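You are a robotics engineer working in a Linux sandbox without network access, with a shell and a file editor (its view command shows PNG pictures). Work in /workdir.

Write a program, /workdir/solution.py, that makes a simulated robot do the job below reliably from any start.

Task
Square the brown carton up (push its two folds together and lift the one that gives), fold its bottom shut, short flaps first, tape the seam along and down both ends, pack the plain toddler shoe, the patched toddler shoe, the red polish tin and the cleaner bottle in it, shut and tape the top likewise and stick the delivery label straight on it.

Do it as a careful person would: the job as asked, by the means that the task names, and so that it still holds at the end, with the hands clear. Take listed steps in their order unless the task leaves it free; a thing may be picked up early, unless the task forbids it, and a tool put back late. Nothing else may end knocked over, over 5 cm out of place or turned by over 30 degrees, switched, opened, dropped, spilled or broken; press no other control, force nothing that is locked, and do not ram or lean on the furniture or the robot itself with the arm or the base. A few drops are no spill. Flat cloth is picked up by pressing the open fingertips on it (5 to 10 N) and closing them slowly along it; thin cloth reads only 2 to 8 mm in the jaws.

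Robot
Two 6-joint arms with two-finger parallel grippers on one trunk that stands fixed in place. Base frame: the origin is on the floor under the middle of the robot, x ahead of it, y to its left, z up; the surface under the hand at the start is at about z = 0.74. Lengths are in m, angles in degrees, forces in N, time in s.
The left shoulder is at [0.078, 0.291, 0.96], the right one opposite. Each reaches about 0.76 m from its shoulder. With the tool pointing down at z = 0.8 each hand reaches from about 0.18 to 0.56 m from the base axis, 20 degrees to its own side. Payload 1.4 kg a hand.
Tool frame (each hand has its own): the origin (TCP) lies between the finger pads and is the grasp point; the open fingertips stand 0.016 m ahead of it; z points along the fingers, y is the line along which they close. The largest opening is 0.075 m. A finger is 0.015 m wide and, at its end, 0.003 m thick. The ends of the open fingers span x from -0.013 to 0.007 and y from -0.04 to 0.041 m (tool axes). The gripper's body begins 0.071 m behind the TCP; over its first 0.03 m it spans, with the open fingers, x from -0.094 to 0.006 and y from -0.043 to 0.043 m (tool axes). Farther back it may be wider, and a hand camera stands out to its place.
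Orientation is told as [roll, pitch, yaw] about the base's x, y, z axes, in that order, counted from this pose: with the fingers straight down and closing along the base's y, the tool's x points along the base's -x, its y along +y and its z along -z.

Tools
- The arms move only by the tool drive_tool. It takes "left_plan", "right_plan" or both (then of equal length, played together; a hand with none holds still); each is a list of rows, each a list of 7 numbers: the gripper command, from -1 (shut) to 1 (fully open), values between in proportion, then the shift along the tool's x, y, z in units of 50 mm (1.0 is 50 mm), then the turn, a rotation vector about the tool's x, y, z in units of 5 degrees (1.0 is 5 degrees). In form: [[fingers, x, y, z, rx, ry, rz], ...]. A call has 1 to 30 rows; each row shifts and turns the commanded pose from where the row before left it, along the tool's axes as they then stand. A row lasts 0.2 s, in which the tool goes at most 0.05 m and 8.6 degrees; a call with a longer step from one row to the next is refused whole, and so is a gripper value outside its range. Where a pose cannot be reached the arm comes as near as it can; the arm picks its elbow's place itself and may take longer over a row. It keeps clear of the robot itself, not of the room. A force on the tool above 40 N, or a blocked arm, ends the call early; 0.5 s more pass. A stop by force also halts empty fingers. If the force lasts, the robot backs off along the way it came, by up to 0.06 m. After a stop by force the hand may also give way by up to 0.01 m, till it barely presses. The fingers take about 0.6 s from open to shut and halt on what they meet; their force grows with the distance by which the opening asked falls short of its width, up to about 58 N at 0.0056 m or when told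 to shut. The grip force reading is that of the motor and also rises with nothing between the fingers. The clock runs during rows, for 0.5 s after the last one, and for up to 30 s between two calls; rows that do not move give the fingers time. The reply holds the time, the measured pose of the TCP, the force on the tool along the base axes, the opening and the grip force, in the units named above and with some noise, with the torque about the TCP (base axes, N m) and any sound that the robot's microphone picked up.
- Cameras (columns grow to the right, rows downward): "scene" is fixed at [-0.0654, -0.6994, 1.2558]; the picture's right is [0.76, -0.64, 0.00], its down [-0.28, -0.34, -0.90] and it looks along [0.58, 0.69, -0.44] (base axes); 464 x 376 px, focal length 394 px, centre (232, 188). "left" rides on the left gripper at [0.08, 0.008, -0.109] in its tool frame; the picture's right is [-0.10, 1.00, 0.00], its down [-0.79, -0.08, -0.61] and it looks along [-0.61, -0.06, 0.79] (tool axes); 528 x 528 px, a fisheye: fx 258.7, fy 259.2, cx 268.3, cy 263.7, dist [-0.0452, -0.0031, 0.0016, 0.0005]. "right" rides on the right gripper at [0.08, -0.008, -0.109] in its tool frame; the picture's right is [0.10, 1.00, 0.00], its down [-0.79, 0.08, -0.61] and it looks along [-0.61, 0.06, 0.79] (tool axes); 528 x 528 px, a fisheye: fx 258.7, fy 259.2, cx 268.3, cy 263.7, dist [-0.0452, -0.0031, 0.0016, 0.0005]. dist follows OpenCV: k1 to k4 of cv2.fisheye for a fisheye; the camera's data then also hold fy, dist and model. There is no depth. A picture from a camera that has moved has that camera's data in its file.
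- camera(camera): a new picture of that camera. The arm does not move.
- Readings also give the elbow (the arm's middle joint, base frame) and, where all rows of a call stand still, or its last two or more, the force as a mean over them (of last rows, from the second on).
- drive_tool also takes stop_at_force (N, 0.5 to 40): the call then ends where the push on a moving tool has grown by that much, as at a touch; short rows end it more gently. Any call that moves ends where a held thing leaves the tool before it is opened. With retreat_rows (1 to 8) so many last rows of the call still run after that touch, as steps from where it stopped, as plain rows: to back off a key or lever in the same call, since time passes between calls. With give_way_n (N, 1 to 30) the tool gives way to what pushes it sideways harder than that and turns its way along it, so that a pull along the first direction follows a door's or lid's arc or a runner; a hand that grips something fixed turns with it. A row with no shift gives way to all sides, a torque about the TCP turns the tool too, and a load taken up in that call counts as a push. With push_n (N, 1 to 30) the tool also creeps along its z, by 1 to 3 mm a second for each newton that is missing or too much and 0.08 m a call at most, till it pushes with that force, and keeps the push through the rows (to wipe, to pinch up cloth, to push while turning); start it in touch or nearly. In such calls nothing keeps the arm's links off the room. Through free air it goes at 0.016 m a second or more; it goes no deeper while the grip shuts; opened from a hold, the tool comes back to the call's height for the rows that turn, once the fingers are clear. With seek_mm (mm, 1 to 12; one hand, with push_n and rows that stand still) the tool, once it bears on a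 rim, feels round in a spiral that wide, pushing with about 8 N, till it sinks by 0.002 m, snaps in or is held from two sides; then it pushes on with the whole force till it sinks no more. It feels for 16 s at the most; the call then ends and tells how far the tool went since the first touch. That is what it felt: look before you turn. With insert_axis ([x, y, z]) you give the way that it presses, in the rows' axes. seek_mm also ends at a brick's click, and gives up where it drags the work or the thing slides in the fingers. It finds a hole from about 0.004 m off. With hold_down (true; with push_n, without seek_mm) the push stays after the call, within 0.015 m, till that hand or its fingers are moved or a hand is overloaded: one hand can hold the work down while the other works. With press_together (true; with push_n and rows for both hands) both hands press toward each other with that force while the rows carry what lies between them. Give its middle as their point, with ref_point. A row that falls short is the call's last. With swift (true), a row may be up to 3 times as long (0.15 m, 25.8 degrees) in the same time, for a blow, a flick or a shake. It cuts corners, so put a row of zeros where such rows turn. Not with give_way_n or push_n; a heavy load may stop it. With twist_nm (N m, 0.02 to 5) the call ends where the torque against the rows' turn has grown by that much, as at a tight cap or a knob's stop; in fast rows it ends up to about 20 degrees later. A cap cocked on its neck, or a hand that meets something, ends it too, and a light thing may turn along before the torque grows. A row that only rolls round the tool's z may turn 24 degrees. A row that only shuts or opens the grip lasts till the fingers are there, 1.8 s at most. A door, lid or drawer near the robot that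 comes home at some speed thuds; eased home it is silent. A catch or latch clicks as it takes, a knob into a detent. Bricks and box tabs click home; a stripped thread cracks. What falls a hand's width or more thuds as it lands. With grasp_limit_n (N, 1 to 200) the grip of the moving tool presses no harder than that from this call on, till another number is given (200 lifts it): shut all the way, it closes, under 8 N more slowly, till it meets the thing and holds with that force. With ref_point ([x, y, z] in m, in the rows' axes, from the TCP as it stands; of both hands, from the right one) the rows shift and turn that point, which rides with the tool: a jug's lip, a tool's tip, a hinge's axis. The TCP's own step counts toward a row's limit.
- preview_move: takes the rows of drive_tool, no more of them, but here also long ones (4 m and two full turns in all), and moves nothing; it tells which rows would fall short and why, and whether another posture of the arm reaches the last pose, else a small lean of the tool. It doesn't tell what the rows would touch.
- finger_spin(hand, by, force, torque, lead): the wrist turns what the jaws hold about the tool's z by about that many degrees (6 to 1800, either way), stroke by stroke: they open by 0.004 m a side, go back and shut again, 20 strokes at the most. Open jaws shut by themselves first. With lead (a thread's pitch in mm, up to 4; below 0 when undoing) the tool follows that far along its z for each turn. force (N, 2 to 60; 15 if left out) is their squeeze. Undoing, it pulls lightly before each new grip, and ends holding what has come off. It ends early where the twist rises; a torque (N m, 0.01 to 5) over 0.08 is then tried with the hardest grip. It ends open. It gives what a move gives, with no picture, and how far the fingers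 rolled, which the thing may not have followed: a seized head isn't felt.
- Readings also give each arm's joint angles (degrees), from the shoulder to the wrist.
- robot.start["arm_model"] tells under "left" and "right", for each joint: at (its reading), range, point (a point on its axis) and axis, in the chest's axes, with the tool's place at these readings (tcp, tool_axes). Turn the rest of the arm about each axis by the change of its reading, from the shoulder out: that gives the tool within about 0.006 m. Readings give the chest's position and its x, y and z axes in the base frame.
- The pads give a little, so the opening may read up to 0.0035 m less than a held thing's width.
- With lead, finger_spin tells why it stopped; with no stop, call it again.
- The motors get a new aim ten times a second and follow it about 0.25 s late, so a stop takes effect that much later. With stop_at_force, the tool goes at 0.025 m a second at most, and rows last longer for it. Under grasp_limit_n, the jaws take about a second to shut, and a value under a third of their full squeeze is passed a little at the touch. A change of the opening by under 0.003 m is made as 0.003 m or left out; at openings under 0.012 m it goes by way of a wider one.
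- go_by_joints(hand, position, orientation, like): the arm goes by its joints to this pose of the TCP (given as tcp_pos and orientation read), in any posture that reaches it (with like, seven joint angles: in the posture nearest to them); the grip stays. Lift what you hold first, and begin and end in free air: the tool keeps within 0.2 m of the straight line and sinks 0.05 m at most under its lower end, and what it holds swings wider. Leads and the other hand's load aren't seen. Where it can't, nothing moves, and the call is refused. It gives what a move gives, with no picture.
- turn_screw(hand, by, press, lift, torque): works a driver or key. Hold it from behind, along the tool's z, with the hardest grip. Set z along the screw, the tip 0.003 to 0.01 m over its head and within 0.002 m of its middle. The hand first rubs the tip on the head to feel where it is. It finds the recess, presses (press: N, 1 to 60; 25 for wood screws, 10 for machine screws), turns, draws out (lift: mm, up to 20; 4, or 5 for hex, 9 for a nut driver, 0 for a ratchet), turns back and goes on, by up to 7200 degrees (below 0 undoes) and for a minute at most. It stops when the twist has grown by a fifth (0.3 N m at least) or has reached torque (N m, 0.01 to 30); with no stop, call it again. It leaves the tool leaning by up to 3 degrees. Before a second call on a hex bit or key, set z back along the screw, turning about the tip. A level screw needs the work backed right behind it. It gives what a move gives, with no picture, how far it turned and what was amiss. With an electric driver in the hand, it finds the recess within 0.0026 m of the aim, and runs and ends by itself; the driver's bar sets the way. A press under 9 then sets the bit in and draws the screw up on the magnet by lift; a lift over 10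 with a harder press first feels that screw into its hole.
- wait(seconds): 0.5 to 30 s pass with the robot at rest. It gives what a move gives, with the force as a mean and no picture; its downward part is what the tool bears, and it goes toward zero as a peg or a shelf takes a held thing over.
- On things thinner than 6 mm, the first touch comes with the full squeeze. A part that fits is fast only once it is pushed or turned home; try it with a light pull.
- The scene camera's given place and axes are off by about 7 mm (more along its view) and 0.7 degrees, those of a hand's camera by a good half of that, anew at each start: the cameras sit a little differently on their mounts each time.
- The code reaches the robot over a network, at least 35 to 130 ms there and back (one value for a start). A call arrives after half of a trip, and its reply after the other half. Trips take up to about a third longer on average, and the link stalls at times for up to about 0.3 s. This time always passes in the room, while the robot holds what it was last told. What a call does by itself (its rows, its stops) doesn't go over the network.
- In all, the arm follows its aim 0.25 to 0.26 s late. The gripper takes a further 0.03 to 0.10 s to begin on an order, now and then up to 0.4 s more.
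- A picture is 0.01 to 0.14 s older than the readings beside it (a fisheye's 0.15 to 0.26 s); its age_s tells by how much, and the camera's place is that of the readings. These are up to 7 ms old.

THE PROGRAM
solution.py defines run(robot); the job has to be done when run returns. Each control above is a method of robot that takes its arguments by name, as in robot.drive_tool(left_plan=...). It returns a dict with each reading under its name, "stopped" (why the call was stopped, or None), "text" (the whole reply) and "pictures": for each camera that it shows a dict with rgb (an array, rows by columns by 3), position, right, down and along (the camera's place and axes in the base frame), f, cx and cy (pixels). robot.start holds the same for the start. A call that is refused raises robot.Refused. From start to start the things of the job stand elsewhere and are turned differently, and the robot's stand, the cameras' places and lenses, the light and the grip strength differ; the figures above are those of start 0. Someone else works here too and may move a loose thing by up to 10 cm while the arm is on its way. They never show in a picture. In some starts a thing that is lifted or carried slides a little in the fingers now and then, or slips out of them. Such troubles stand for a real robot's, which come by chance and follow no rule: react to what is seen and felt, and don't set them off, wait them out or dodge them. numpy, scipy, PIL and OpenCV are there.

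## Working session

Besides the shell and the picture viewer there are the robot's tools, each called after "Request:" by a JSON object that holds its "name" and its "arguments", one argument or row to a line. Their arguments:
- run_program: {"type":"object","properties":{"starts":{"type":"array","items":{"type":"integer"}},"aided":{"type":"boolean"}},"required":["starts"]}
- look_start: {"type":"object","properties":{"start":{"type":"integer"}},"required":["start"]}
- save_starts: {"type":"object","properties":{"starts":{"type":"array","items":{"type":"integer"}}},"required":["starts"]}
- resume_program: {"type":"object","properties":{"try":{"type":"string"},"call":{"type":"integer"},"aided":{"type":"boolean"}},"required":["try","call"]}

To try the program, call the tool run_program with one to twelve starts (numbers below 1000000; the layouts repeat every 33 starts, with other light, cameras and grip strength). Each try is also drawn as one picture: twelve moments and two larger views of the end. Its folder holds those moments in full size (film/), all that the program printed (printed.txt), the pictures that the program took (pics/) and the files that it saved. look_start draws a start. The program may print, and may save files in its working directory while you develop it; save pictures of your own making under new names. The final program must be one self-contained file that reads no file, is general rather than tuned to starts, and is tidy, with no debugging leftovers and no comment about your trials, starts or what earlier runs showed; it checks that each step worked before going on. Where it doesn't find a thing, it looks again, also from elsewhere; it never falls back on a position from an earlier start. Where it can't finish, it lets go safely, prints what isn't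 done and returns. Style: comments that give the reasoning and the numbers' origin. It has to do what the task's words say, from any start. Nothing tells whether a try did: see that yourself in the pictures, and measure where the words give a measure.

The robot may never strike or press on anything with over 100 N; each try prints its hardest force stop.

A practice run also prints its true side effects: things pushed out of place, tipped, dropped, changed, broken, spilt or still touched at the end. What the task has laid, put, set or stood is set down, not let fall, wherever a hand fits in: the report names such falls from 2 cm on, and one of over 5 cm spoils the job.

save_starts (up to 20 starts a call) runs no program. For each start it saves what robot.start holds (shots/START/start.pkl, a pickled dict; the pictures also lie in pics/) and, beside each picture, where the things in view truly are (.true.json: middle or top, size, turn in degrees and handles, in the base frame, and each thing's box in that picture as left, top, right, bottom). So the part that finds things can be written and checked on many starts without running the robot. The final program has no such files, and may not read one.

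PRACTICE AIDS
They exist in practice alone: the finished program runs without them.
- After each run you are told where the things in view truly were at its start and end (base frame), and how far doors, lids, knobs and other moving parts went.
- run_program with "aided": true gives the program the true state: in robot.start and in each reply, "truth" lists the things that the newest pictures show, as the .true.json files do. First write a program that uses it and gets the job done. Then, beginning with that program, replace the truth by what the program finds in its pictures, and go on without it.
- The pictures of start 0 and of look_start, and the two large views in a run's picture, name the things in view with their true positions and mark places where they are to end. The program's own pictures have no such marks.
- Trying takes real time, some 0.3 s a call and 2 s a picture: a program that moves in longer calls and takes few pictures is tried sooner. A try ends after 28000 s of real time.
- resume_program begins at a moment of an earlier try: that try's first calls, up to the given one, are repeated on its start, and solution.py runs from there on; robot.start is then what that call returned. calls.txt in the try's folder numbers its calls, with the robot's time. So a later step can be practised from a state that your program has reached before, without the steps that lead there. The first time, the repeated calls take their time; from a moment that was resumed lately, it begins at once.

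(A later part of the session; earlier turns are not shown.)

```bash
cd /workdir && sed -n 1,420p /tmp/fin.py
```

```text
import collections
import contextlib
import functools
import itertools
import math
import re
import numpy as np
import cv2
from scipy import ndimage, optimize, spatial
from scipy.spatial.transform import Rotation

UP = np.array([0.0, 0.0, 1.0])
TABLE_Z = 0.74
HANDS = ("left", "right")
SIDE = {"left": 1.0, "right": -1.0}
FINGERS_DOWN = np.diag([-1.0, 1.0, -1.0])  # the tool's axes at orientation [0, 0, 0]


def vec(*a):
    return np.array(a, float)


def unit(v):
    v = np.asarray(v, float)
    return v / math.sqrt(v @ v)


def cross(a, b):
    return vec(a[1] * b[2] - a[2] * b[1], a[2] * b[0] - a[0] * b[2], a[0] * b[1] - a[1] * b[0])


def cs(deg):
    return math.cos(math.radians(deg)), math.sin(math.radians(deg))


def rot(axis, deg):
    x, y, z = unit(axis)
    c, s = cs(deg)
    k = 1 - c
    return np.array([[c + x * x * k, x * y * k - z * s, x * z * k + y * s],
                     [x * y * k + z * s, c + y * y * k, y * z * k - x * s],
                     [x * z * k - y * s, y * z * k + x * s, c + z * z * k]])


def rot_z(deg):
    return rot(UP, deg)


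def wrap(deg):
    return (deg + 180.0) % 360.0 - 180.0


def heading(v):
    return math.degrees(math.atan2(v[1], v[0]))


def turn_between(r0, r1):
    """Rotation vector in degrees, in r0's axes, that takes r0 to r1."""
    return np.degrees(Rotation.from_matrix(r0.T @ r1).as_rotvec())


def from_rpy(rpy):
    return Rotation.from_euler("xyz", rpy, degrees=True).as_matrix() @ FINGERS_DOWN


def to_rpy(r):
    return Rotation.from_matrix(r @ FINGERS_DOWN).as_euler("xyz", degrees=True)


def tool_axes(z, x):
    """Tool axes with the fingers along z and the camera's side (tool x) as near to x as may be."""
    z = unit(z)
    x = unit(np.asarray(x, float) - np.dot(x, z) * z)
    return np.column_stack([x, cross(z, x), z])


# Link lengths and joint ranges, read off robot.start["arm_model"].
SHOULDER_Z, SHOULDER_R, UPPER_ARM = 0.96, 0.02, 0.264
FOREARM = (0.245, 0.06)
WRIST_LINK, HAND_LENGTH, TCP_OFFSET = 0.074, 0.1663, 0.044
JOINT_LO = vec(-148, -88, 2, -88, 2, -118)
JOINT_HI = vec(173, 118, 175, 88, 178, 118)


def arm_base(hand):
    return vec(0.06, 0.3 * SIDE[hand], SHOULDER_Z)


def arm_frames(hand, q):
    """Points along the arm (shoulder, elbow, wrist pitch, wrist, TCP) and the tool's axes."""
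    s, y = SIDE[hand], vec(0, 1, 0)
    r = rot_z(-s * q[0])
    shoulder = arm_base(hand) + r @ vec(SHOULDER_R, 0, 0)
    r = r @ rot(y, q[1])
    elbow = shoulder + r @ vec(0, 0, UPPER_ARM)
    r = r @ rot(y, q[2] - 90)
    pitch = elbow + r @ vec(FOREARM[0], 0, FOREARM[1])
    r = r @ rot(y, q[3])
    wrist = pitch + r @ vec(WRIST_LINK, 0, 0)
    r = r @ rot_z(s * (q[4] - 90)) @ rot(vec(1, 0, 0), -s * q[5])
    tcp = wrist + r @ vec(HAND_LENGTH, 0, -TCP_OFFSET)
    return [shoulder, elbow, pitch, wrist, tcp], r @ np.array([[0, 0, 1.0], [0, 1, 0], [-1, 0, 0]])


def joints_for(hand, pose):
    """Joint angles for a tool pose (elbow up, reaching forward), or None beyond the arm's length."""
    s, r = SIDE[hand], pose.r
    w = pose.p - HAND_LENGTH * r[:, 2] - TCP_OFFSET * r[:, 0] - arm_base(hand)
    yaw = math.atan2(w[1], w[0])
    c, n = math.cos(yaw), math.sin(yaw)
    local = np.array([[c, n, 0], [-n, c, 0], [0, 0, 1.0]]) @ r
    z = local[:, 2]
    pitch = math.atan2(-z[2], z[0])
    if pitch < -math.pi / 2:
        pitch += 2 * math.pi
    swing = math.asin(max(-1.0, min(1.0, z[1])))
    out = math.hypot(w[0], w[1]) - SHOULDER_R - WRIST_LINK * math.cos(pitch)
    high = w[2] + WRIST_LINK * math.sin(pitch)
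    span, fore = math.hypot(out, high), math.hypot(*FOREARM)
    bend = (span ** 2 - UPPER_ARM ** 2 - fore ** 2) / (2 * UPPER_ARM * fore)
    if abs(bend) >= 1:
        return None
    bend = math.acos(bend)
    q2 = math.atan2(out, high) - math.atan2(fore * math.sin(bend), UPPER_ARM + fore * math.cos(bend))
    q3 = bend + math.atan2(FOREARM[1], FOREARM[0])
    q4 = (pitch - q2 - q3 + 1.5 * math.pi) % (2 * math.pi) - math.pi
    below = vec(-math.sin(pitch), 0, -math.cos(pitch))
    roll = math.atan2(np.dot(cross(below, local[:, 0]), z), np.dot(below, local[:, 0]))
    return np.degrees([-s * yaw, q2, q3, q4, math.pi / 2 + s * swing, -s * roll])


def joint_margin(q):
    """Degrees left to the nearest joint stop; below 0 beyond one, or out of reach. The elbow is straight at 14."""
    return -90.0 if q is None else float(min(np.min(q - JOINT_LO), np.min(JOINT_HI - q), (q[2] - 20) / 2))


def margin(hand, *poses):
    return min(joint_margin(joints_for(hand, pose)) for pose in poses)


class Trouble(Exception):
    """A step did not work out."""


class Pose:
    """A place and axes in the base frame; for a hand also the force that it is to press with there."""

    def __init__(self, p, r=np.eye(3), push=(0, 0, 0)):
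        self.p, self.r, self.push = np.array(p, float), np.array(r, float), np.array(push, float)

    def __matmul__(self, other):
        return Pose(self.at(other.p), self.r @ other.r, self.push)

    def at(self, local):
        return np.asarray(local, float) @ self.r.T + self.p

    def local(self, points):
        return (np.asarray(points, float) - self.p) @ self.r

    def inverse(self):
        return Pose(-self.r.T @ self.p, self.r.T)

    def shifted(self, by):
        return Pose(self.p + by, self.r, self.push)

    def pressing(self, push):
        return Pose(self.p, self.r, push)

    def toward(self, other, share):
        turn = Rotation.from_rotvec(np.radians(turn_between(self.r, other.r)) * share).as_matrix()
        return Pose(self.p + (other.p - self.p) * share, self.r @ turn, self.push + (other.push - self.push) * share)


def tool_pose(hand, q):
    points, r = arm_frames(hand, q)
    return Pose(points[-1], r)


def nudged(pose, by):
    return pose @ Pose(by[:3], Rotation.from_rotvec(np.radians(by[3:])).as_matrix())


class Arm:
    """Where an arm's hand and camera truly lie for its joint readings."""

    # The likely sizes of its errors (m and degrees): the joints' zeros, the place of its foot, the camera's mount.
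    LIKELY = np.array([(0.6, 0.6, 0.6, 1.8, 1.8, 1.8), (0.0045, 0.0045, 0.0015, 0.3, 0.3, 0.01), (0.0035,) * 3 + (0.3,) * 3])

    def __init__(self, hand, mount, errors=np.zeros((3, 6))):
        foot = Pose(arm_base(hand))
        self.hand, self.zeros, self.mount = hand, errors[0], nudged(mount, errors[2])
        # Pictures of the table show the feet 1.2 mm low and leaning back by 0.85 degrees on average.
        self.stand = nudged(foot, errors[1] + vec(0, 0, -0.0012, 0, -0.85, 0)) @ foot.inverse()

    def unread(self, q):
        """What the readings leave out: the zeros, and half a degree of droop in a level wrist."""
        return self.zeros + vec(0, 0, 0, 0.5 * cs(q[1] + q[2] + q[3] - 90)[0], 0, 0)

    def pose(self, q):
        return self.stand @ tool_pose(self.hand, q + self.unread(q))

    def readings(self, pose):
        q = joints_for(self.hand, self.stand.inverse() @ pose)
        return None if q is None else q - self.unread(q)


class Picture:
    """A hand camera's fisheye picture with its lens and pose: maps between pixels and places."""

    def __init__(self, data):
        self.rgb = np.asarray(data["rgb"])
        u, _, vt = np.linalg.svd(np.column_stack([data["right"], data["down"], data["along"]]))
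        self.pose = Pose(data["position"], u @ vt)
        self.f = vec(data["f"], data["fy"])
        self.c = vec(data["cx"], data["cy"]) - 0.5  # the pixels' middles lie on whole numbers here
        self.angles = np.linspace(0, 1.6, 400)
        self.radii = self.angles * (1 + sum(k * self.angles ** (2 * i + 2) for i, k in enumerate(data["dist"])))

    def pixels(self, points):
        q = self.pose.local(points)
        out = np.maximum(np.hypot(q[..., :1], q[..., 1:2]), 1e-12)
        return q[..., :2] / out * np.interp(np.arctan2(out, q[..., 2:]), self.angles, self.radii) * self.f + self.c

    def rays(self, pixels):
        q = (np.asarray(pixels, float) - self.c) / self.f
        out = np.maximum(np.hypot(q[..., :1], q[..., 1:]), 1e-12)
        angle = np.interp(out, self.radii, self.angles)
        return np.concatenate([q / out * np.sin(angle), np.cos(angle)], axis=-1) @ self.pose.r.T

    def sample(self, image, points):
        """The values of an image of this picture's size where the points show in it."""
        at = self.pixels(points).astype(np.float32)
        return cv2.remap(image, at[..., 0], at[..., 1], cv2.INTER_LINEAR)


def line_of_balls(a, b, radius, step=None):
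    count = 2 + int(np.linalg.norm(np.subtract(b, a)) / (step or radius))
    balls = np.full((count, 4), radius)
    balls[:, :3] = a + np.arange(count)[:, None] / (count - 1) * np.subtract(b, a)
    return balls


@functools.lru_cache
def finger_balls(opening):
    """The two fingers, as balls (x, y, z, radius) in the tool frame. Each is a wedge, measured in the pictures."""
    balls = []
    for z, back, front, thick in ((0.0145, -0.007, 0.0, 0.003), (0.007, -0.014, 0.001, 0.0045), (0.0, -0.021, 0.002, 0.006),
                                  (-0.01, -0.031, 0.004, 0.008), (-0.02, -0.041, 0.005, 0.011),
                                  (-0.03, -0.051, 0.006, 0.015), (-0.04, -0.062, 0.008, 0.02), (-0.053, -0.09, 0.01, 0.026)):
        for side in (-1, 1):
            y = side * (opening + thick) / 2
            balls.append(line_of_balls((back + thick / 2, y, z), (front - thick / 2, y, z), thick / 2, 0.012))
    return np.vstack(balls)


BODY_BALLS = np.vstack([line_of_balls((-0.088, y, -0.078), (-0.002, y, -0.078), 0.014, 0.018) for y in (-0.033, -0.011, 0.011, 0.033)]
                       + [line_of_balls((-0.044, 0, -0.11), (-0.044, 0, -0.175), 0.03, 0.02),  # the gripper's motor
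                          line_of_balls((-0.01, 0, -0.11), (0.07, 0, -0.12), 0.008, 0.015), [[0.08, 0, -0.12, 0.02]]])  # camera


def placed(pose, balls):
    return np.column_stack([pose.at(balls[:, :3]), balls[:, 3]])


def balls_at(hand, q, opening, held=np.zeros((0, 4))):
    """The arm from the elbow on, the hand and what it holds, at joint angles q, in the base frame."""
    (shoulder, elbow, pitch, wrist, tcp), r = arm_frames(hand, q)
    motor = wrist + 0.06 * cross(unit(wrist - pitch), unit(cross(UP, shoulder - arm_base(hand))))
    return np.vstack([placed(Pose(tcp, r), np.vstack([finger_balls(round(opening, 3)), BODY_BALLS, held])),
                      line_of_balls(elbow, pitch, 0.04), line_of_balls(pitch, motor, 0.033), line_of_balls(wrist, motor, 0.032)])


def hand_balls(hand, pose, opening, *held):
    return balls_at(hand, joints_for(hand, pose), opening, *held)


def gap_between(a, b):
    return float(np.min(spatial.distance.cdist(a[:, :3], b[:, :3]) - a[:, 3:] - b[:, 3]))


def gap_to_block(balls, block, half):
    out = np.abs(block.local(balls[:, :3])) - half
    return float(np.min(np.linalg.norm(np.maximum(out, 0), axis=1) + np.minimum(out.max(axis=1), 0) - balls[:, 3]))


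def block_balls(block, half):
    """Balls that fill a box."""
    radius = max(min(half), 0.012)
    spans = [np.linspace(-1, 1, 2 + int(1.5 * (h - radius) / radius)) * (h - radius) if h > radius else (0,) for h in half]
    return np.array([(*block.at(middle), radius) for middle in itertools.product(*spans)])


def give_under(hand, q, point, force):
    """Degrees by which each joint yields to a force on a point (tool frame) of the hand."""
    if not force.any():
        return np.zeros(6)
    here = tool_pose(hand, q).at(point)
    levers = [(tool_pose(hand, q + 0.01 * step).at(point) - here) / math.radians(0.01) for step in np.eye(6)]
    return np.degrees(np.array(levers) @ force / JOINT_STIFFNESS)


def find_way(start, end, free):
    """Joint postures from start to end with free straight legs between them: two random trees, then short cuts."""
    if free(start, end):
        return [start, end]
    chance = np.random.default_rng(0)
    trees = [[[start]], [[end]]]  # each branch is the way from its root
    for turn in range(600):
        mine, theirs = trees[turn % 2], trees[1 - turn % 2]
        shares = chance.dirichlet((1, 1, 1))
        aim = shares @ [start, end, RAISED] + chance.normal(size=6) * (5 + turn / 15)
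        aim = np.clip(aim, JOINT_LO + vec(6, 6, 30, 6, 6, 6), JOINT_HI - 6)
        branch = min(mine, key=lambda way: np.abs((way[-1] - aim) * SWEEP).sum())
        aim = branch[-1] + (aim - branch[-1]) * chance.uniform(0.2, 1)
        if not free(branch[-1], aim):
            continue
        mine.append(branch + [aim])
        for facing in sorted(theirs, key=lambda way: np.abs((way[-1] - aim) * SWEEP).sum())[:2]:
            if free(aim, facing[-1]):
                way = (mine[-1] + facing[::-1])[::-1 if turn % 2 else 1]
                short = [0]
                while short[-1] < len(way) - 1:
                    short.append(next(i for i in range(len(way) - 1, short[-1], -1)
                                      if i == short[-1] + 1 or free(way[short[-1]], way[i])))
                return [way[i] for i in short]
    return None


OTHER = {"left": "right", "right": "left"}
SWEEP = np.radians(vec(0.55, 0.55, 0.45, 0.28, 0.2, 0.12))  # m that the hand goes, at most, for a degree of each joint
RAISED = vec(0, 0, 60, 60, 90, 0)  # a posture with the hand high over the table
JOINT_STIFFNESS = vec(300, 1000, 1000, 13, 16, 11)  # N m / rad: torque readings over the joints' lag
PARKED = {"left": tool_pose("left", vec(0, -10, 75, 70, 90, 0)),  # out of the other hand's way and of its pictures
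          "right": tool_pose("right", vec(-10, -10, 75, 70, 90, 0))}
# A fingertip's middle and its corners: at the foot of the ramp, and at the end of the straight edge.
FINGERTIP, RAMP_END, EDGE_END = vec(-0.004, 0, 0.016), vec(-0.008, 0, 0.016), vec(0.001, 0, 0.016)

# What a hand holds, in the tool frame: its shape, its weight in N and middle, and the point that it pushes with.
Load = collections.namedtuple("Load", "balls weight middle point", defaults=(np.zeros((0, 4)), 0.0, FINGERTIP, FINGERTIP))
NO_LOAD = Load()


class Rig:
    """Moves the hands through true poses: the arms' errors and their give are taken out on the way."""

    def __init__(self, robot):
        self.robot, self.reply = robot, robot.start
        self.aim = {h: self.read_pose(h) for h in HANDS}  # what the controller was last told, as it reads it
        self.arms = {h: Arm(h, self.aim[h].inverse() @ Picture(robot.start["pictures"][h]).pose) for h in HANDS}
        self.goal = {h: self.pose(h) for h in HANDS}
        self.adrift = {h: False for h in HANDS}
        self.trim = {h: np.zeros(6) for h in HANDS}
        self.grip = {h: 1.0 for h in HANDS}
        self.load = {h: NO_LOAD for h in HANDS}
        self.heard = collections.Counter()
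        self.blocks = {"table": (Pose((0.5, 0, TABLE_Z - 0.1)), vec(2, 2, 0.1)),  # what travel keeps clear of
                       "stand": (Pose((-0.04, 0, 0.765)), vec(0.203, 0.465, 0.1)),  # as preview_move tells it
                       **{h + " shoulder": (Pose(arm_base(h)), vec(0.06, 0.06, 0.07)) for h in HANDS}}

    def read_pose(self, hand):
        return Pose(self.reply[hand + "_tcp_pos"], from_rpy(self.reply[hand + "_orientation"]))

    def joints(self, hand):
        """The joint readings; the pose reading has more digits, so it is used where it can be."""
        q = joints_for(hand, self.read_pose(hand))
        return np.delete(self.reply[hand + "_joint angles"], 2) if q is None else q

    def pose(self, hand):
        """Where the hand truly is."""
        return self.arms[hand].pose(self.joints(hand))

    def opening(self, hand):
        return self.reply[hand + "_opening"]

    def wait(self, seconds):
        self.reply = self.robot.wait(seconds=seconds)

    def picture(self, hand):
        self.wait(0.5)  # a picture is up to 0.26 s old, and the hand has to be at rest by then
        picture = Picture(self.robot.camera(camera=hand)["pictures"][hand])
        picture.pose = self.pose(hand) @ self.arms[hand].mount
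        return picture

    def _command(self, hand, goal):
        q, load = self.arms[hand].readings(goal), self.load[hand]
        if q is not None:
            q = q + self.trim[hand] + give_under(hand, q, load.middle, load.weight * UP) + give_under(hand, q, load.point, goal.push)
        if q is None or max(np.max(JOINT_LO - q), np.max(q - JOINT_HI)) > 8:
            raise Trouble(f"the {hand} hand cannot reach {np.round(goal.p, 3)}")
        # A few degrees beyond a wrist stop: keep the TCP's place and give up that much of the turn.
        place, low, high = tool_pose(hand, q).p, JOINT_LO + 0.3, JOINT_HI - 0.3
        for _ in range(6):
            if np.all((low <= q) & (q <= high)):
                break
            near = joints_for(hand, Pose(place, tool_pose(hand, np.clip(q, low, high)).r))
            q = q if near is None else near
        return tool_pose(hand, np.clip(q, low, high))

    def move(self, speed=0.15, spin=35.0, rest=0, **named):
        """Drives one hand or both through lists of poses, in step; other names go to drive_tool."""
        paths = {h: named.pop(h) for h in HANDS if h in named}
        paths = {h: [self.goal[h]] + ([p] if isinstance(p, Pose) else list(p)) for h, p in paths.items()}
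        legs = max(len(p) for p in paths.values()) - 1
        for path in paths.values():
            path += [path[-1]] * (legs + 1 - len(path))
        seconds = [max(max(np.linalg.norm(p[i + 1].p - p[i].p) / speed,
                           np.linalg.norm(turn_between(p[i].r, p[i + 1].r)) / spin,
                           np.linalg.norm(p[i + 1].push - p[i].push) / 10.0) for p in paths.values()) + 1e-6
                   for i in range(legs)]
        clock = np.concatenate([[0], np.cumsum(seconds)])
        places = np.interp(np.linspace(0, clock[-1], int(clock[-1] / 0.2) + 2)[1:], clock, np.arange(legs + 1))
        legs_at = np.minimum(places.astype(int), legs - 1)
        aims = {h: [self._command(h, path[i].toward(path[i + 1], s - i)) for i, s in zip(legs_at, places)]
                for h, path in paths.items()}
        for h, path in paths.items():
            aims[h] += [aims[h][-1]] * rest
            self.goal[h] = path[-1]
        self._play(aims, named)

    def _play(self, aims, options):
```

```bash
cd /workdir && sed -n 420,700p /tmp/fin.py
```

```text
    def _play(self, aims, options):
        """Sends the aims as rows. Any stop is trouble."""
        rows = {h: [] for h in aims}
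        for i in range(len(next(iter(aims.values())))):
            # A row may go 50 mm and 8.6 degrees; longer ones are split, for both hands alike.
            pairs = {h: (steps[i - 1] if i else self.aim[h], steps[i]) for h, steps in aims.items()}
            parts = 1 + int(max(max(np.linalg.norm(b.p - a.p) / 0.049, np.linalg.norm(turn_between(a.r, b.r)) / 8.4)
                                for a, b in pairs.values()))
            for h, (a, b) in pairs.items():
                rows[h] += [a.toward(b, (k + 1) / parts) for k in range(parts)]
        for first in range(0, len(next(iter(rows.values()))), 30):
            plans = {}
            for h, steps in rows.items():
                plans[h + "_plan"] = []
                for step in steps[first:first + 30]:
                    was = self.aim[h]
                    plans[h + "_plan"].append([self.grip[h], *(was.local(step.p) / 0.05).tolist(),
                                               *(turn_between(was.r, step.r) / 5).tolist()])
                    self.aim[h] = step
            self.reply = self.robot.drive_tool(**plans, **options)
            self.heard.update(re.findall(r"\b(rip|snap|thud)\b", self.reply["text"]))
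            why = self.reply["stopped"] or ("a row fell short" if "short" in self.reply["text"] else None)
            if why:
                # The controller has taken about the places that both hands got to as their new aims.
                self.aim = {h: self.read_pose(h) for h in HANDS}
                self.goal = {h: self.pose(h) for h in HANDS}
                self.adrift = {h: True for h in HANDS}
                if "robot's body" in self.reply["text"]:
                    self.blocks["stand"][1][:] += 0.01
                raise Trouble(f"a move was stopped: {why}")

    def balls(self, hand, pose=None, opening=None):
        opening = (self.grip[hand] + 1) * 0.0375 if opening is None else opening
        return balls_at(hand, joints_for(hand, pose or self.goal[hand]), opening, self.load[hand].balls)

    def room(self, balls, *but):
        """The least gap between the balls and the known things, but for those whose names begin so."""
        return min(gap_to_block(balls, *block) for name, block in self.blocks.items() if not name.startswith(but))

    def ease(self, hand, poses, opening, *but):
        """1 where the empty hand has 12 degrees to its joint stops and 15 mm of room in all these poses; 0 for none."""
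        ease = min(1, margin(hand, *poses) / 12)
        for pose in poses:
            if ease > 0:  # the arm's own errors may take up that margin; 4 degrees beyond a stop are borne
                ease = min(ease, (joint_margin(self.arms[hand].readings(pose)) + 4) / 12)
            if ease > 0:
                balls = hand_balls(hand, pose, opening)
                ease = min(ease, self.room(balls, "table", *but) / 0.015, gap_to_block(balls, *self.blocks["table"]) / 0.002)
        return ease

    def travel(self, hand, goal, speed=0.21):
        """Free travel by the joints, round the known things and the other arm."""
        self.anchor(hand)
        other, opening = self.balls(OTHER[hand]), (self.grip[hand] + 1) * 0.0375

        def gaps(q):
            balls = balls_at(hand, q, opening, self.load[hand].balls)
            return balls[0, :3], vec(gap_between(balls, other), *(gap_to_block(balls, *b) for b in self.blocks.values()))

        def clear(q):
            # Near either end less room will do, but it has to grow with the distance from there.
            tip, have = gaps(q)
            need = [gap - 0.003 + 0.3 * np.linalg.norm(tip - place) for place, gap in at_ends]
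            return np.all(have >= np.minimum(room, np.min(need, axis=0)))

        def free(a, b):
            shares = np.linspace(0, 1, 2 + int(np.abs((b - a) * SWEEP).sum() / 0.02))[1:]
            return all(clear(a + (b - a) * k) for k in shares[np.argsort(abs(shares - 0.5))])

        self.trim[hand] = np.zeros(6)
        ends = [joints_for(hand, pose) for pose in (self.goal[hand], goal)]
        if ends[0] is None or ends[1] is None:
            raise Trouble(f"the {hand} hand cannot reach {np.round(goal.p, 3)}")
        at_ends = [gaps(q) for q in ends]
        for room in (0.03, 0.018):
            way = find_way(*ends, free)
            if way:
                break
        else:
            raise Trouble(f"the {hand} hand finds no free way to {np.round(goal.p, 3)}")
        poses = [tool_pose(hand, a + (b - a) * k) for a, b in zip(way, way[1:])
                 for k in np.linspace(0, 1, 2 + int(np.abs(b - a).max() / 5))[1:]]
        self.move(speed=speed, spin=speed * 180, **{hand: poses})

    def approach(self, left, right):
        """Brings both hands in, one after the other."""
        self.park("left")
        self.travel("right", right)
        self.travel("left", left)

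    def park(self, *hands):
        for h in hands:
            if np.linalg.norm(self.goal[h].p - PARKED[h].p) > 0.01:
                self.travel(h, PARKED[h])

    def anchor(self, hand):
        """In free air, after a stop: make the controller's aim known again, for rows only tell steps from it."""
        if self.adrift[hand]:
            read = self.read_pose(hand)
            self.reply = self.robot.go_by_joints(hand=hand, position=read.p.tolist(), orientation=to_rpy(read.r).tolist())
            self.aim[hand], self.goal[hand], self.adrift[hand] = read, self.pose(hand), False

    def settle(self, *hands):
        """In free air: lead the joints by what friction and sag have left them short of the goal."""
        for h in hands:
            miss = self.arms[h].readings(self.goal[h]) - self.joints(h)
            self.trim[h] = np.clip(self.trim[h] + 0.8 * miss, -4, 4)
        self.move(**{h: self.goal[h] for h in hands})

    def fingers(self, rows=3, force=200, **openings):
        """Sets the openings (in m; 0 shuts) of one hand or both, and the most that they squeeze with."""
        for h, opening in openings.items():
            self.grip[h] = float(np.clip(opening / 0.0375 - 1, -1, 1))
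        self._play({h: [self.aim[h]] * rows for h in openings}, {"grasp_limit_n": force})


MAP_X, MAP_Y = (0.08, 0.92), (-0.95, 0.6)  # the part of the table's plane that is looked at


def table_grid(step):
    """Places on the table's plane: rows run along x, columns along y."""
    x, y = np.meshgrid(np.arange(*MAP_X, step), np.arange(*MAP_Y, step), indexing="ij")
    return np.stack([x, y, np.full_like(x, TABLE_Z)], axis=-1)


def tints(picture):
    """log(red / green) and log(blue / green) of each pixel: they hardly change with light and shade."""
    rgb = np.log(cv2.GaussianBlur(picture.rgb.astype(np.float32), (0, 0), 0.7) + 2)
    return rgb[..., 0::2] - rgb[..., 1:2]


def is_teal(picture):
    """The table's paint, loosely: about 0.7 of red and 0.93 of blue to its green, whatever the colour cast."""
    tint = tints(picture)
    return (tint[..., 0] < -0.2) & (tint[..., 1] > -0.25) & (picture.rgb[..., 1] > 25)


def table_marks(picture):
    """The scuffs in the table's paint, seen as from straight above: their places and SIFT descriptors."""
    grid = table_grid(0.001)
    paint = picture.sample(is_teal(picture).astype(np.uint8), grid)
    paint = cv2.erode(cv2.morphologyEx(paint, cv2.MORPH_CLOSE, np.ones((25, 25))), np.ones((15, 15)))
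    paint &= np.linalg.norm(grid - picture.pose.p, axis=-1) < 0.6  # farther off, a scuff is a blur
    scuffs = np.clip((picture.sample(tints(picture)[..., 0], grid) + 0.8) * 200, 0, 255).astype(np.uint8)
    sift = cv2.SIFT_create(contrastThreshold=0.012, edgeThreshold=20)
    spots = list({k.pt: cv2.KeyPoint(*k.pt, k.size, 0, k.response, k.octave)
                  for k in sift.detect(scuffs, paint) if k.size < 16}.values())
    if len(spots) < 8:
        return None
    spots, looks = sift.compute(scuffs, spots)
    return grid[0, 0] + 0.001 * np.array([(k.pt[1], k.pt[0], 0) for k in spots]), looks


def shared_marks(pictures):
    """Marks that two pictures share: both pictures' numbers, and the ray to the mark in each camera's axes."""
    marks = [table_marks(picture) for picture in pictures]
    pairs, rays = [], []
    for i, j in itertools.combinations([i for i, m in enumerate(marks) if m], 2):
        unlike = spatial.distance.cdist(marks[i][1], marks[j][1])
        unlike[spatial.distance.cdist(marks[i][0], marks[j][0]) > 0.1] = 1e4  # 6 degrees at 0.4 m, twice over
        best, second = np.sort(unlike, axis=1)[:, :2].T
        sure = (best < 0.8 * second) & (best < 250)
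        a, b = marks[i][0][sure], marks[j][0][unlike.argmin(axis=1)[sure]]
        agree = cv2.findHomography(a[:, :2], b[:, :2], cv2.RANSAC, 0.002)[1] if len(a) >= 8 else None
        if agree is not None and agree.sum() >= 8:
            for k in np.random.default_rng(0).permutation(np.flatnonzero(agree))[:25]:
                pairs.append((i, j))
                rays.append((pictures[i].pose.local(a[k]), pictures[j].pose.local(b[k])))
    return np.array(pairs), np.array(rays)


def calibrate(shots, mounts):
    """Finds how both arms and their cameras truly lie, from pictures of the table, and returns them as Arms.

    A shot is (hand, joint readings, picture). The rays to a mark have to meet on the table. Each unknown is
    counted in its likely size; each picture may be off by 0.8 mm and 0.15 degrees of play in the gears.
    The pictures get their true poses.
    """
    pairs, rays = shared_marks([picture for _, _, picture in shots])
    seen = np.bincount(pairs.ravel().astype(int), minlength=len(shots))
    if min(sum(n > 0 for n, shot in zip(seen, shots) if shot[0] == h) for h in HANDS) < 5:
        raise Trouble("too few marks on the table to calibrate by")
    sizes = np.vstack([Arm.LIKELY, Arm.LIKELY, np.tile(np.repeat((0.0008, 0.15), 3), (len(shots), 1))]).ravel()

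    def model(x):
        x = (x * sizes).reshape(-1, 6)
        arms = {h: Arm(h, mounts[h], x[3 * i:3 * i + 3]) for i, h in enumerate(HANDS)}
        return arms, [nudged(arms[h].pose(q) @ arms[h].mount, play) for (h, q, _), play in zip(shots, x[6:])]

    def misses(x):
        poses = model(x)[1]
        eyes, axes = np.array([p.p for p in poses])[pairs], np.array([p.r for p in poses])[pairs]
        ways = np.einsum("...ij,...j", axes, rays)
        sights = ways * (TABLE_Z - eyes[..., 2:]) / ways[..., 2:]
        apart = (eyes + sights)[:, 0, :2] - (eyes + sights)[:, 1, :2]
        # A mark is good to 2 mrad, more on a slanting ray.
        return (apart / (0.002 * np.mean(np.sum(sights ** 2, axis=-1) / -sights[..., 2], axis=1))[:, None]).ravel()

    x = np.zeros(len(sizes))
    for turn, tolerance in enumerate((100, 20, 6, 3, 2, 2, 2, 2)):
        miss = misses(x)
        if turn in (0, 1, 4):
            slopes = np.column_stack([(misses(x + 0.01 * step) - miss) / 0.01 for step in np.eye(len(x))])
        weighed = slopes.T / (1 + (miss / tolerance) ** 2)
        x = x - np.linalg.solve(weighed @ slopes + np.eye(len(x)), weighed @ miss + x)
    arms, poses = model(x)
    for (_, _, picture), pose in zip(shots, poses):
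        picture.pose = pose
    return arms


def table_tint(pictures):
    return np.median(np.vstack([tints(picture)[is_teal(picture)] for picture in pictures]), axis=0)


def sort_colours(picture, table, arms):
    """Gives the picture its map of colours, told from the table's own tint; the robot's arms count as none.

    From the table's tint, greys lie at (0.33, 0), card at (0.52, -0.28), red at (1.2, -0.05) and the
    bottle's cap at (-0.3, -0.55); the limits lie between these.
    """
    u, v = np.moveaxis(tints(picture) - table, -1, 0)
    light = cv2.GaussianBlur(picture.rgb[..., 1].astype(np.float32), (0, 0), 0.7)
    hidden = np.zeros(u.shape, np.uint8)
    away = np.linalg.norm(arms[:, :3] - picture.pose.p, axis=1)
    ahead = (picture.pose.local(arms[:, :3])[:, 2] > 0.2 * away) & (away > 2 * arms[:, 3])
    for at, size in zip(picture.pixels(arms[ahead, :3]), (arms[ahead, 3] + 0.005) / away[ahead] * picture.f[0]):
        cv2.circle(hidden, tuple(at.astype(int).tolist()), int(1.1 * size), 1, -1)
    lit = picture.rgb.max(axis=-1) > 20
    teal = lit & (u < 0.17) & (abs(v + 0.02) < 0.13)
    red = lit & (u > 0.65) & (v > 0.06 - 0.3 * u)
    brown = lit & (u > 0.36) & (v < -0.17) & ~red
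    green = lit & (u < 0.12) & (v < -0.22)
    bare = np.median(light[teal]) if teal.any() else 100
    grey = (abs(u - 0.33) < 0.14) & (abs(v) < 0.17)
    white = grey & (light > 1.35 * bare) & (hidden == 0)
    dark = (light < 1.1 * bare) & (light > 8) & (hidden == 0)
    # Scuffed paint lies on the line from the table's tint toward (0.33, -0.1).
    paint = ndimage.binary_opening(lit & (u < 0.25) & (abs(v + 0.3 * np.maximum(u, 0)) < 0.06) & (hidden == 0), np.ones((3, 3)))
    picture.colours = {"teal": teal, "paint": paint, "red": red, "brown": brown, "green": green, "white": white, "paper": white,
                       "grey": lit & grey, "dark": dark, "rest": lit & ~red, "shown": (hidden == 0) & (light > 8)}


# The room's walls are brown and white, too: these colours tell of the carton and the label only where the table is behind.
ONLY_OVER_TABLE = {"brown", "paper", "grey"}


class View:
    """One place of a picture as a pinhole camera would see it, so that straight edges are straight."""

    HALF = 110  # pixels

    def __init__(self, picture, centre, radius, table):
        ray = centre - picture.pose.p
        self.picture, self.pose = picture, Pose(picture.pose.p, tool_axes(ray, picture.pose.r[:, 0]))
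        self.f = self.HALF / math.tan(math.asin(min(radius / np.linalg.norm(ray), 0.88)))
        across = (np.arange(2 * self.HALF + 1) - self.HALF) / self.f
        x, y = np.meshgrid(across, across)
        rays = np.stack([x, y, np.ones_like(x)], axis=-1) @ self.pose.r.T
        self.at = picture.pixels(self.pose.p + rays).astype(np.float32)
        self.over_table = table(self.pose.p + rays * (TABLE_Z - self.pose.p[2]) / np.minimum(rays[..., 2:], -1e-3))
        self.maps = {}

    def worth(self, weights):
        """What each pixel tells for a part whose colours count by these weights."""
        if weights not in self.maps:
            self.maps[weights] = sum(weight * (self.over_table if name in ONLY_OVER_TABLE else 1) * cv2.remap(
                self.picture.colours[name].astype(np.float32), self.at[..., 0], self.at[..., 1], cv2.INTER_LINEAR)
                for name, weight in weights).astype(np.float32)
        return self.maps[weights]

    def outline(self, solids):
        mask = np.zeros(self.at.shape[:2], np.uint8)
        for corners in solids:
            q = self.pose.local(corners)
            at = np.clip(q[:, :2] / np.maximum(q[:, 2:], 0.01) * self.f + self.HALF, -3000, 3000)
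            cv2.fillConvexPoly(mask, cv2.convexHull(np.round(16 * at).astype(np.int32)), 1, shift=4)
        return mask

    def score(self, parts, hiding=False):
        """With `hiding`, the first part is the whole outline, and of the others the nearer ones hide the farther."""
```

```bash
cd /workdir && sed -n 700,1010p /tmp/fin.py
```

```text
        """With `hiding`, the first part is the whole outline, and of the others the nearer ones hide the farther."""
        total, covered = 0.0, np.uint8(0)
        if hiding:
            parts = sorted(parts[1:], key=lambda part: np.linalg.norm(part[0][0].mean(axis=0) - self.pose.p))
        for solids, weights in parts:
            mask = self.outline(solids) & ~covered
            covered = covered | mask if hiding else covered
            total += cv2.mean(self.worth(weights), mask)[0] * cv2.countNonZero(mask)
        return total


def climb(score, start, steps, halvings):
    """Compass search: it copes with a score that counts whole pixels."""
    x, best, steps = np.array(start, float), score(start), np.array(steps, float)
    for _ in range(halvings):
        for _ in range(12):
            before = x
            for move in np.diag(steps)[steps > 0]:
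                for sign in (1, -1):
                    value = score(x + sign * move)
                    if value > best:
                        x, best = x + sign * move, value
                        break
            if before is x:
                break
            value = score(2 * x - before)
            if value > best:
                x, best = 2 * x - before, value
        steps /= 2
    return x, best


def cuboid(xs, ys, zs):
    return np.array(list(itertools.product(xs, ys, zs)), float)


def drum(x, y, radius, zs):
    return np.array([(x + radius * cs(a)[0], y + radius * cs(a)[1], z) for a in range(0, 360, 20) for z in zs])


def mirrored(points):
    return np.array([(x, side * y, z) for x, y, z in points for side in (1, -1)])


def level(x, y, turn):
    return Pose((x, y, TABLE_Z), rot_z(turn))


def counts(**weights):
    return tuple(weights.items())


# A thing, in its own frame (on the table, under its middle); all sizes were measured in the pictures.
# looks: parts, each a list of convex solids and the weights that the colours count by inside their outline.
# spot: the colour, place and size of the patch by which it is first spotted; turns: those to try; sure: the least
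# agreement. bulk: boxes round it, each its middle and half its size. lie: its frame's pose when it has fallen over.
Thing = collections.namedtuple("Thing", "looks spot turns sure bulk lie hiding", defaults=(Pose((0, 0, 0)), False))
SHOE = Thing([([mirrored([(-0.072, 0.008, 0.003), (-0.058, 0.021, 0.003), (0.025, 0.0275, 0.003), (0.055, 0.024, 0.003),
                          (0.072, 0.009, 0.005), (0.06, 0.014, 0.018), (0.025, 0.018, 0.026), (-0.005, 0.006, 0.04),
                          (-0.055, 0.017, 0.039), (-0.068, 0.006, 0.042)])], counts(red=1, teal=-1)),
              # The opening, which is not red, tells the heel from the toe.
              ([mirrored([(-0.06, 0.005, 0.039), (-0.048, 0.012, 0.037), (-0.025, 0.012, 0.035)])], counts(red=-2))],
             ("red", (0, 0, 0.025), 0.06), range(0, 360, 45), 0.36, [((0, 0, 0.021), (0.072, 0.028, 0.021))])
TIN = Thing([([drum(0, 0, 0.029, (0, 0.024))], counts(red=2, teal=-1)), ([drum(0, 0, 0.04, (0, 0.024))], counts(red=-1))],
            ("red", (0, 0, 0.02), 0.05), (0,), 0.5, [((0, 0, 0.012), (0.029, 0.029, 0.012))])
BOTTLE = Thing([([drum(0, 0, 0.019, (0, 0.058))], counts(white=0.3, green=0.3, teal=-0.6)),
                ([drum(0, 0, 0.012, (0.072, 0.089))], counts(green=2, teal=-1))],
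               ("green", (0, 0, 0.082), 0.025), (0,), 0.3, [((0, 0, 0.0445), (0.019, 0.019, 0.0445))])
# The label lies on its feeder with its free end (-x) toward the robot.
FEEDER_TOP = 0.075
LABEL = Thing([([cuboid((-0.057, 0.057), (-0.038, 0.038), (FEEDER_TOP,))], counts(paper=1.6, dark=-0.7)),
               ([cuboid((-0.07, 0.072), (-0.053, 0.053), (FEEDER_TOP,))], counts(paper=-0.6))],
              ("white", (0.027, 0, FEEDER_TOP), 0.09), (-40, 0, 40), 0.4, [((0.027, 0, 0.037), (0.06, 0.06, 0.037))])
# The tape gun lies on its steel plate; its frame is under the handle, with x toward the nose.
ROLL = vec(0.125, 0.026, 0.029)
HANDLE, HUB = cuboid((-0.0595, 0.07), (-0.011, 0.011), (0.012, 0.046)), drum(*ROLL[:2], 0.038, (0.056,))
ROLLS = [drum(*ROLL[:2], 0.055, (0.006, 0.054)), drum(0.235, -0.035, 0.0125, (0.004, 0.054))]
PLATE = np.array([(0.05, -0.019, 0), (0.05, 0.036, 0), (0.155, 0.036, 0), (0.232, -0.03, 0), (0.23, -0.042, 0)])
GUN = Thing([([HANDLE, HUB], counts(red=1, teal=-1)), (ROLLS, counts(teal=-1))], ("red", (0.125, 0.026, 0.05), 0.06), range(-60, 121, 30), 0.55,
            [((0.005, 0, 0.029), (0.065, 0.012, 0.018)), (ROLL, (0.05, 0.055, 0.029)), ((0.21, -0.025, 0.029), (0.038, 0.023, 0.029))])
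# The flat carton, with x along its walls to the robot's right. Its bottom flaps face the robot.
FLAT = Thing([([cuboid((-0.206, 0.206), (-0.1405, 0.1405), (0, 0.008))], counts(brown=1, teal=-1))],
             ("brown", (0, 0, 0.005), 0.25), (-120, -90, -60), 0.6, [((0, 0, 0.007), (0.207, 0.141, 0.007))])
THINGS = {"gun": GUN, "carton": FLAT, "label": LABEL, "plain shoe": SHOE, "patched shoe": SHOE, "tin": TIN, "bottle": BOTTLE}
GOODS = ("plain shoe", "patched shoe", "tin", "bottle")


def fallen(thing, roll, pitch, height):
    """The thing rolled and pitched about the point 29 mm over its origin, which comes to lie at a height."""
    lie = Pose(height * UP, rot(vec(0, 1, 0), -pitch) @ rot(vec(1, 0, 0), roll)) @ Pose(-0.029 * UP)
    return thing._replace(turns=range(0, 360, 30), lie=lie)


def only(colour):
    return counts(**{"teal": -1, "red": -1, "brown": -1, "grey": -1, colour: 1})


# How things may lie after a fall. The gun: on its plate, the other way up, or on either edge.
GUN_PARTS = [([HANDLE], only("red")), ([HUB], only("red")), ([HUB - 0.052 * UP], only("red")), (ROLLS[:1], only("brown")),
             (ROLLS[1:], counts(dark=1, teal=-2)), ([PLATE], only("grey"))]
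ANY_GUN = GUN._replace(looks=[([HANDLE, PLATE, *ROLLS], only("brown")), *GUN_PARTS], spot=("red", (0, 0, 0.029), 0.04), sure=0.5, hiding=True)
FALLEN = {"gun": [fallen(ANY_GUN, *lie) for lie in ((0, 0, 0.029), (180, 4, 0.021), (90, 7, 0.018), (-90, 21, 0.032))],
          "bottle": [BOTTLE, fallen(BOTTLE, 0, 90, 0.019)]}


def placed_looks(looks, pose):
    return [([pose.at(solid) for solid in solids], weights) for solids, weights in looks]


def bulk_blocks(thing, pose):
    return [(pose @ Pose(middle), np.array(half)) for middle, half in thing.bulk]


def bulk_balls(thing, pose):
    return np.vstack([block_balls(*block) for block in bulk_blocks(thing, pose)])


# The squared carton: creases 240 by 170 mm apart, walls 111 mm high, long flaps 85 and short ones 79 mm, board 4 mm.
# Its frame lies amid the walls, with x along the long walls (to the robot's left) and y toward the robot.
LONG, SHORT, WALL, FLAP = 0.12, 0.085, 0.0555, 0.085
OUTSIDE = vec(0.124, 0.089)
OPEN, HALF_SHUT, SHUT = "open", "short flaps in", "shut"


class Carton:
    """The squared carton: where it is, whether it lies on a long wall, and how its two ends are."""

    def __init__(self, place, lying, lower, upper, shear=None):
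        if shear is None:  # the shut bottom holds the walls 2 degrees off square
            shear = -2.0 if lower == SHUT else 2.0 if upper == SHUT else 0.0
        self.place, self.lying, self.lower, self.upper, self.shear = np.array(place, float), lying, lower, upper, shear
        self.below, self.above = (WALL + (0.0025 if end == SHUT else FLAP + 0.001) for end in (lower, upper))

    def frame(self):
        """On the table under the walls' middle."""
        return level(*self.place)

    def walls(self):
        """The walls' frame. When it lies, its upper end faces the robot."""
        if self.lying:
            return self.frame() @ Pose((0, 0, 0.004 + SHORT * cs(self.shear)[0]), rot(vec(1, 0, 0), -90))
        return self.frame() @ Pose((0, 0, self.below))

    def height(self):
        return self.below + self.above

    def block(self):
        half = vec(OUTSIDE[0] + abs(SHORT * cs(self.shear)[1]), OUTSIDE[1], self.height() / 2)
        return self.walls() @ Pose((0, 0, (self.above - self.below) / 2)), half

    def looks(self):
        def plate(xs, ys, zs):
            corners = cuboid(xs, ys, zs)
            return corners + np.outer(corners[:, 1], (-cs(self.shear)[1], cs(self.shear)[0] - 1, 0))
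        x, y = OUTSIDE
        ends = [-self.below + 0.006 * (self.lower == OPEN), self.above - 0.006 if self.upper == OPEN else WALL]
        solids = [plate((0.001 - LONG, LONG - 0.001), (side * y, side * SHORT), (-self.below, self.above)) for side in (1, -1)]
        solids += [plate((side * x, side * LONG), (0.002 - SHORT, SHORT - 0.002), ends) for side in (1, -1)]
        solids += [plate((-LONG, LONG), (-y, y), (z,)) for z, end in ((-self.below, self.lower), (self.above, self.upper)) if end == SHUT]
        if self.upper == HALF_SHUT:
            solids += [plate((side * x, side * 0.043), (-SHORT, SHORT), (WALL,)) for side in (1, -1)]
        # Card that shows round the outline counts against it.
        round_it = plate((-x - 0.03, x + 0.03), (-y - 0.03, y + 0.03), (-self.below - 0.03, self.above + 0.03))
        return placed_looks([(solids, counts(brown=2, teal=-1, white=-1)), ([round_it], counts(brown=-1))], self.walls())

    def at(self, x):
        """The same carton at other numbers: its place, and its shear if there is a fourth."""
        return Carton(x[:3], self.lying, self.lower, self.upper, *x[3:])


def fit(pictures, model, guess, steps, table, leeway=0.03, most=3, halvings=6, hiding=False):
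    """Moves a model till it covers its colours best, in the pictures that show the place best.

    Returns its numbers and how well they agree: 1 where all of its outline has the right colour.
    """
    corners = np.vstack(model(guess)[0][0])
    centre = (corners.min(axis=0) + corners.max(axis=0)) / 2
    radius = max(np.linalg.norm(solid - centre, axis=1).max() for solids, _ in model(guess) for solid in solids) + leeway

    def shows(picture):
        at = picture.pixels(np.vstack([corners, centre]))
        inside = np.linalg.norm(at - picture.c, axis=1) < 250
        column, row = np.clip(at.astype(int), 0, np.array(picture.rgb.shape[:2]) - 1).T
        ray = centre - picture.pose.p
        return np.mean(inside & picture.colours["shown"][row, column]) ** 2 * -ray[2] / (ray @ ray)

    views = [View(picture, centre, radius, table) for picture in sorted(pictures, key=shows)[-most:] if shows(picture) > 0.1]
    if not views:
        return np.array(guess, float), 0.0
    areas = []  # what can't be told does not count against the model, up to half of it
    for view in views:
        solids, weights = model(guess)[0]
        mask, told = view.outline(solids), view.worth(counts(shown=1)) * (view.over_table if ONLY_OVER_TABLE & dict(weights).keys() else 1)
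        areas.append(max(cv2.countNonZero(mask), 1) * max(0.5, cv2.mean(told, mask)[0]))

    def score(x):
        parts = model(x)
        return np.mean([view.score(parts, hiding) / area for view, area in zip(views, areas)])

    return climb(score, guess, steps, halvings)


def spots(pictures, colour, height, size):
    """Places where most pictures show a patch of a colour at this height, the likeliest first."""
    grid = table_grid(0.005) + height * UP
    votes, seen = 0.0, 0.5
    for picture in pictures:
        near = np.linalg.norm(grid - picture.pose.p, axis=-1) < 0.65
        shown = near * picture.sample(picture.colours["shown"].astype(np.float32), grid)
        votes, seen = votes + shown * picture.sample(picture.colours[colour].astype(np.float32), grid), seen + shown
    share = ndimage.gaussian_filter(votes / seen, size / 0.015) - ndimage.gaussian_filter(votes / seen, size / 0.006)
    peaks = (share == ndimage.maximum_filter(share, int(size / 0.005) | 1)) & (share > 0.05)
    return grid[peaks][np.argsort(-share[peaks])]


# Views for the first look round: the place looked at (x, y), from how far, how steeply down, swung by how much off
# the line from the shoulder, and rolled by how much. They cover the table, and differ enough in every joint to
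# tell the arms' errors apart.
SURVEY = {"left": [(0.35, 0.25, 0.34, 85, 25, -40), (0.5, 0.15, 0.28, 85, 50, -40), (0.6, 0.05, 0.34, 40, 50, 0),
                   (0.45, -0.1, 0.4, 40, 50, -40), (0.4, 0.1, 0.4, 40, -25, -40), (0.35, 0.1, 0.28, 85, -50, 0),
                   (0.55, -0.1, 0.34, 60, -50, 40), (0.55, 0.2, 0.34, 60, -50, 40), (0.56, 0.3, 0.3, 60, 25, 0)],
          "right": [(0.6, -0.05, 0.34, 40, 50, 0), (0.4, -0.55, 0.34, 40, 50, 0), (0.6, -0.55, 0.4, 40, 25, -40),
                    (0.5, -0.5, 0.28, 85, 50, -40), (0.35, -0.5, 0.4, 60, 25, 40), (0.45, -0.15, 0.28, 72, -25, 0),
                    (0.6, -0.35, 0.4, 40, -50, 40), (0.45, -0.4, 0.4, 40, -25, -40)]}
CELL = 0.005  # of the table's map


def view_pose(hand, target, distance, down, swing, roll=0.0):
    """The hand's pose whose camera has the target 14 degrees above its picture's middle, clear of the fingers."""
    out = rot_z(swing) @ unit((target - arm_base(hand)) * vec(1, 1, 0))
    ray = out * cs(down)[0] - UP * cs(down)[1]
    c, s = cs(down - 14 + 37.6)  # the camera looks 37.6 degrees off the fingers' line
    r = rot(ray, roll) @ tool_axes(out * c - UP * s, -out * s - UP * c)
    return Pose(target - distance * ray - r @ vec(0.08, 0.008 * SIDE[hand], -0.109), r)


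def wall_at(y):
    return Pose((0.5, y + 0.5, 1)), vec(2, 0.5, 1)


class Scene:
    """What the hands' cameras have found out about the table and the things on it."""

    def __init__(self, rig):
        self.rig, self.places, self.tint = rig, {}, {}
        self.shapes, self.dropped = dict(THINGS), set()  # how each thing lies, and which have fallen unseen
        self.carton = None  # once it is squared
        self.outcomes = []  # while it is being turned over: how it may lie if it is dropped
        self.free = np.ones(table_grid(CELL).shape[:2], bool)  # table without clutter
        self.edge, self.back = 0.0, MAP_X[1]  # the table's near edge, and the foot of the instruction card
        self.ends = MAP_Y  # the table's right and left end
        self.held = {h: None for h in HANDS}  # a thing's name and the grip on it
        self.home = self.rest = None  # where the gun was found, and where it lies meanwhile
        self.room = None  # that the work on the carton takes, as balls
        self.jammed = False  # whether a long flap has barred the short ones
        self.hold = None  # where the carton was when the left hand took hold of its flaps

    def spot(self, x, y, turn, from_edge, from_end=0.0):
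        """A work place. With no turn given it points at the left shoulder."""
        x, y = max(x, self.edge + from_edge), max(y, self.ends[0] + from_end)
        return level(x, y, heading(arm_base("left") - vec(x, y, 0)) if turn is None else turn)

    def on_table(self, points):
        cells = np.round((points[..., :2] - (MAP_X[0], MAP_Y[0])) / CELL).astype(int)
        inside = np.clip(cells, 0, np.array(self.free.shape) - 1)
        return self.free[inside[..., 0], inside[..., 1]] & np.all(cells == inside, axis=-1)

    def survey(self):
        rig, shots, arms = self.rig, [], []
        rig.blocks["unseen things"] = (Pose((0.5, 0, TABLE_Z)), vec(1, 1, 0.095))
        rig.blocks["wall"] = wall_at(0.41)  # it can be no nearer than the robot's stand lets it
        rig.blocks["unseen back"] = (Pose((0.9, 0, TABLE_Z)), vec(0.22, 1, 0.4))

        def shoot(hand):
            picture = rig.picture(hand)
            shots.append((hand, rig.joints(hand), picture))
            arms.append(np.vstack([rig.balls(h) for h in HANDS]))

        for h in HANDS:
            shoot(h)
        rig.park(*HANDS)
        for h in HANDS:
            for x, y, *how in SURVEY[h]:
                with contextlib.suppress(Trouble):  # one view less does no harm
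                    rig.travel(h, view_pose(h, vec(x, y, TABLE_Z), *how))
                    shoot(h)
            rig.park(h)
        rig.arms = calibrate(shots, {h: rig.arms[h].mount for h in HANDS})
        self.tint = {h: table_tint([picture for hand, _, picture in shots if hand == h]) for h in HANDS}
        pictures = [picture for _, _, picture in shots]
        for (h, _, picture), balls in zip(shots, arms):
            sort_colours(picture, self.tint[h], balls)
        self.map_table(pictures)
        del rig.blocks["unseen things"], rig.blocks["unseen back"]

    def map_table(self, pictures):
        """The table is where any picture shows its paint; what else stands on it is clutter to keep clear of."""
        grid, blocks = table_grid(CELL), self.rig.blocks
        x, y = grid[..., 0], grid[..., 1]
        bare = np.any([picture.sample(picture.colours["paint"].astype(np.uint8), grid)
                       * (np.linalg.norm(grid - picture.pose.p, axis=-1) < 0.75) for picture in pictures], axis=0)
        bare = ndimage.binary_opening(ndimage.binary_closing(bare, np.ones((4, 4))), np.ones((3, 3)))
        columns = np.flatnonzero(bare.sum(axis=0) > 15)
        self.edge, self.ends = np.median(x[bare[:, columns].argmax(axis=0), 0]), y[0, columns[[0, -1]]]
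        self.free = (x >= self.edge) & (x <= x[bare.sum(axis=1) > 30].max()) & (y >= self.ends[0]) & (y <= self.ends[1])
        clutter = self.free & ~bare
        blocks["wall"] = wall_at(max(self.ends[1] + 0.045, 0.41))  # it stands 6 cm from the table's left end

        def find(*names):
            for name in names:
                for block, half in bulk_blocks(THINGS[name], self.locate(name, "left" if names[0] == "label" else "right", pictures)):
```

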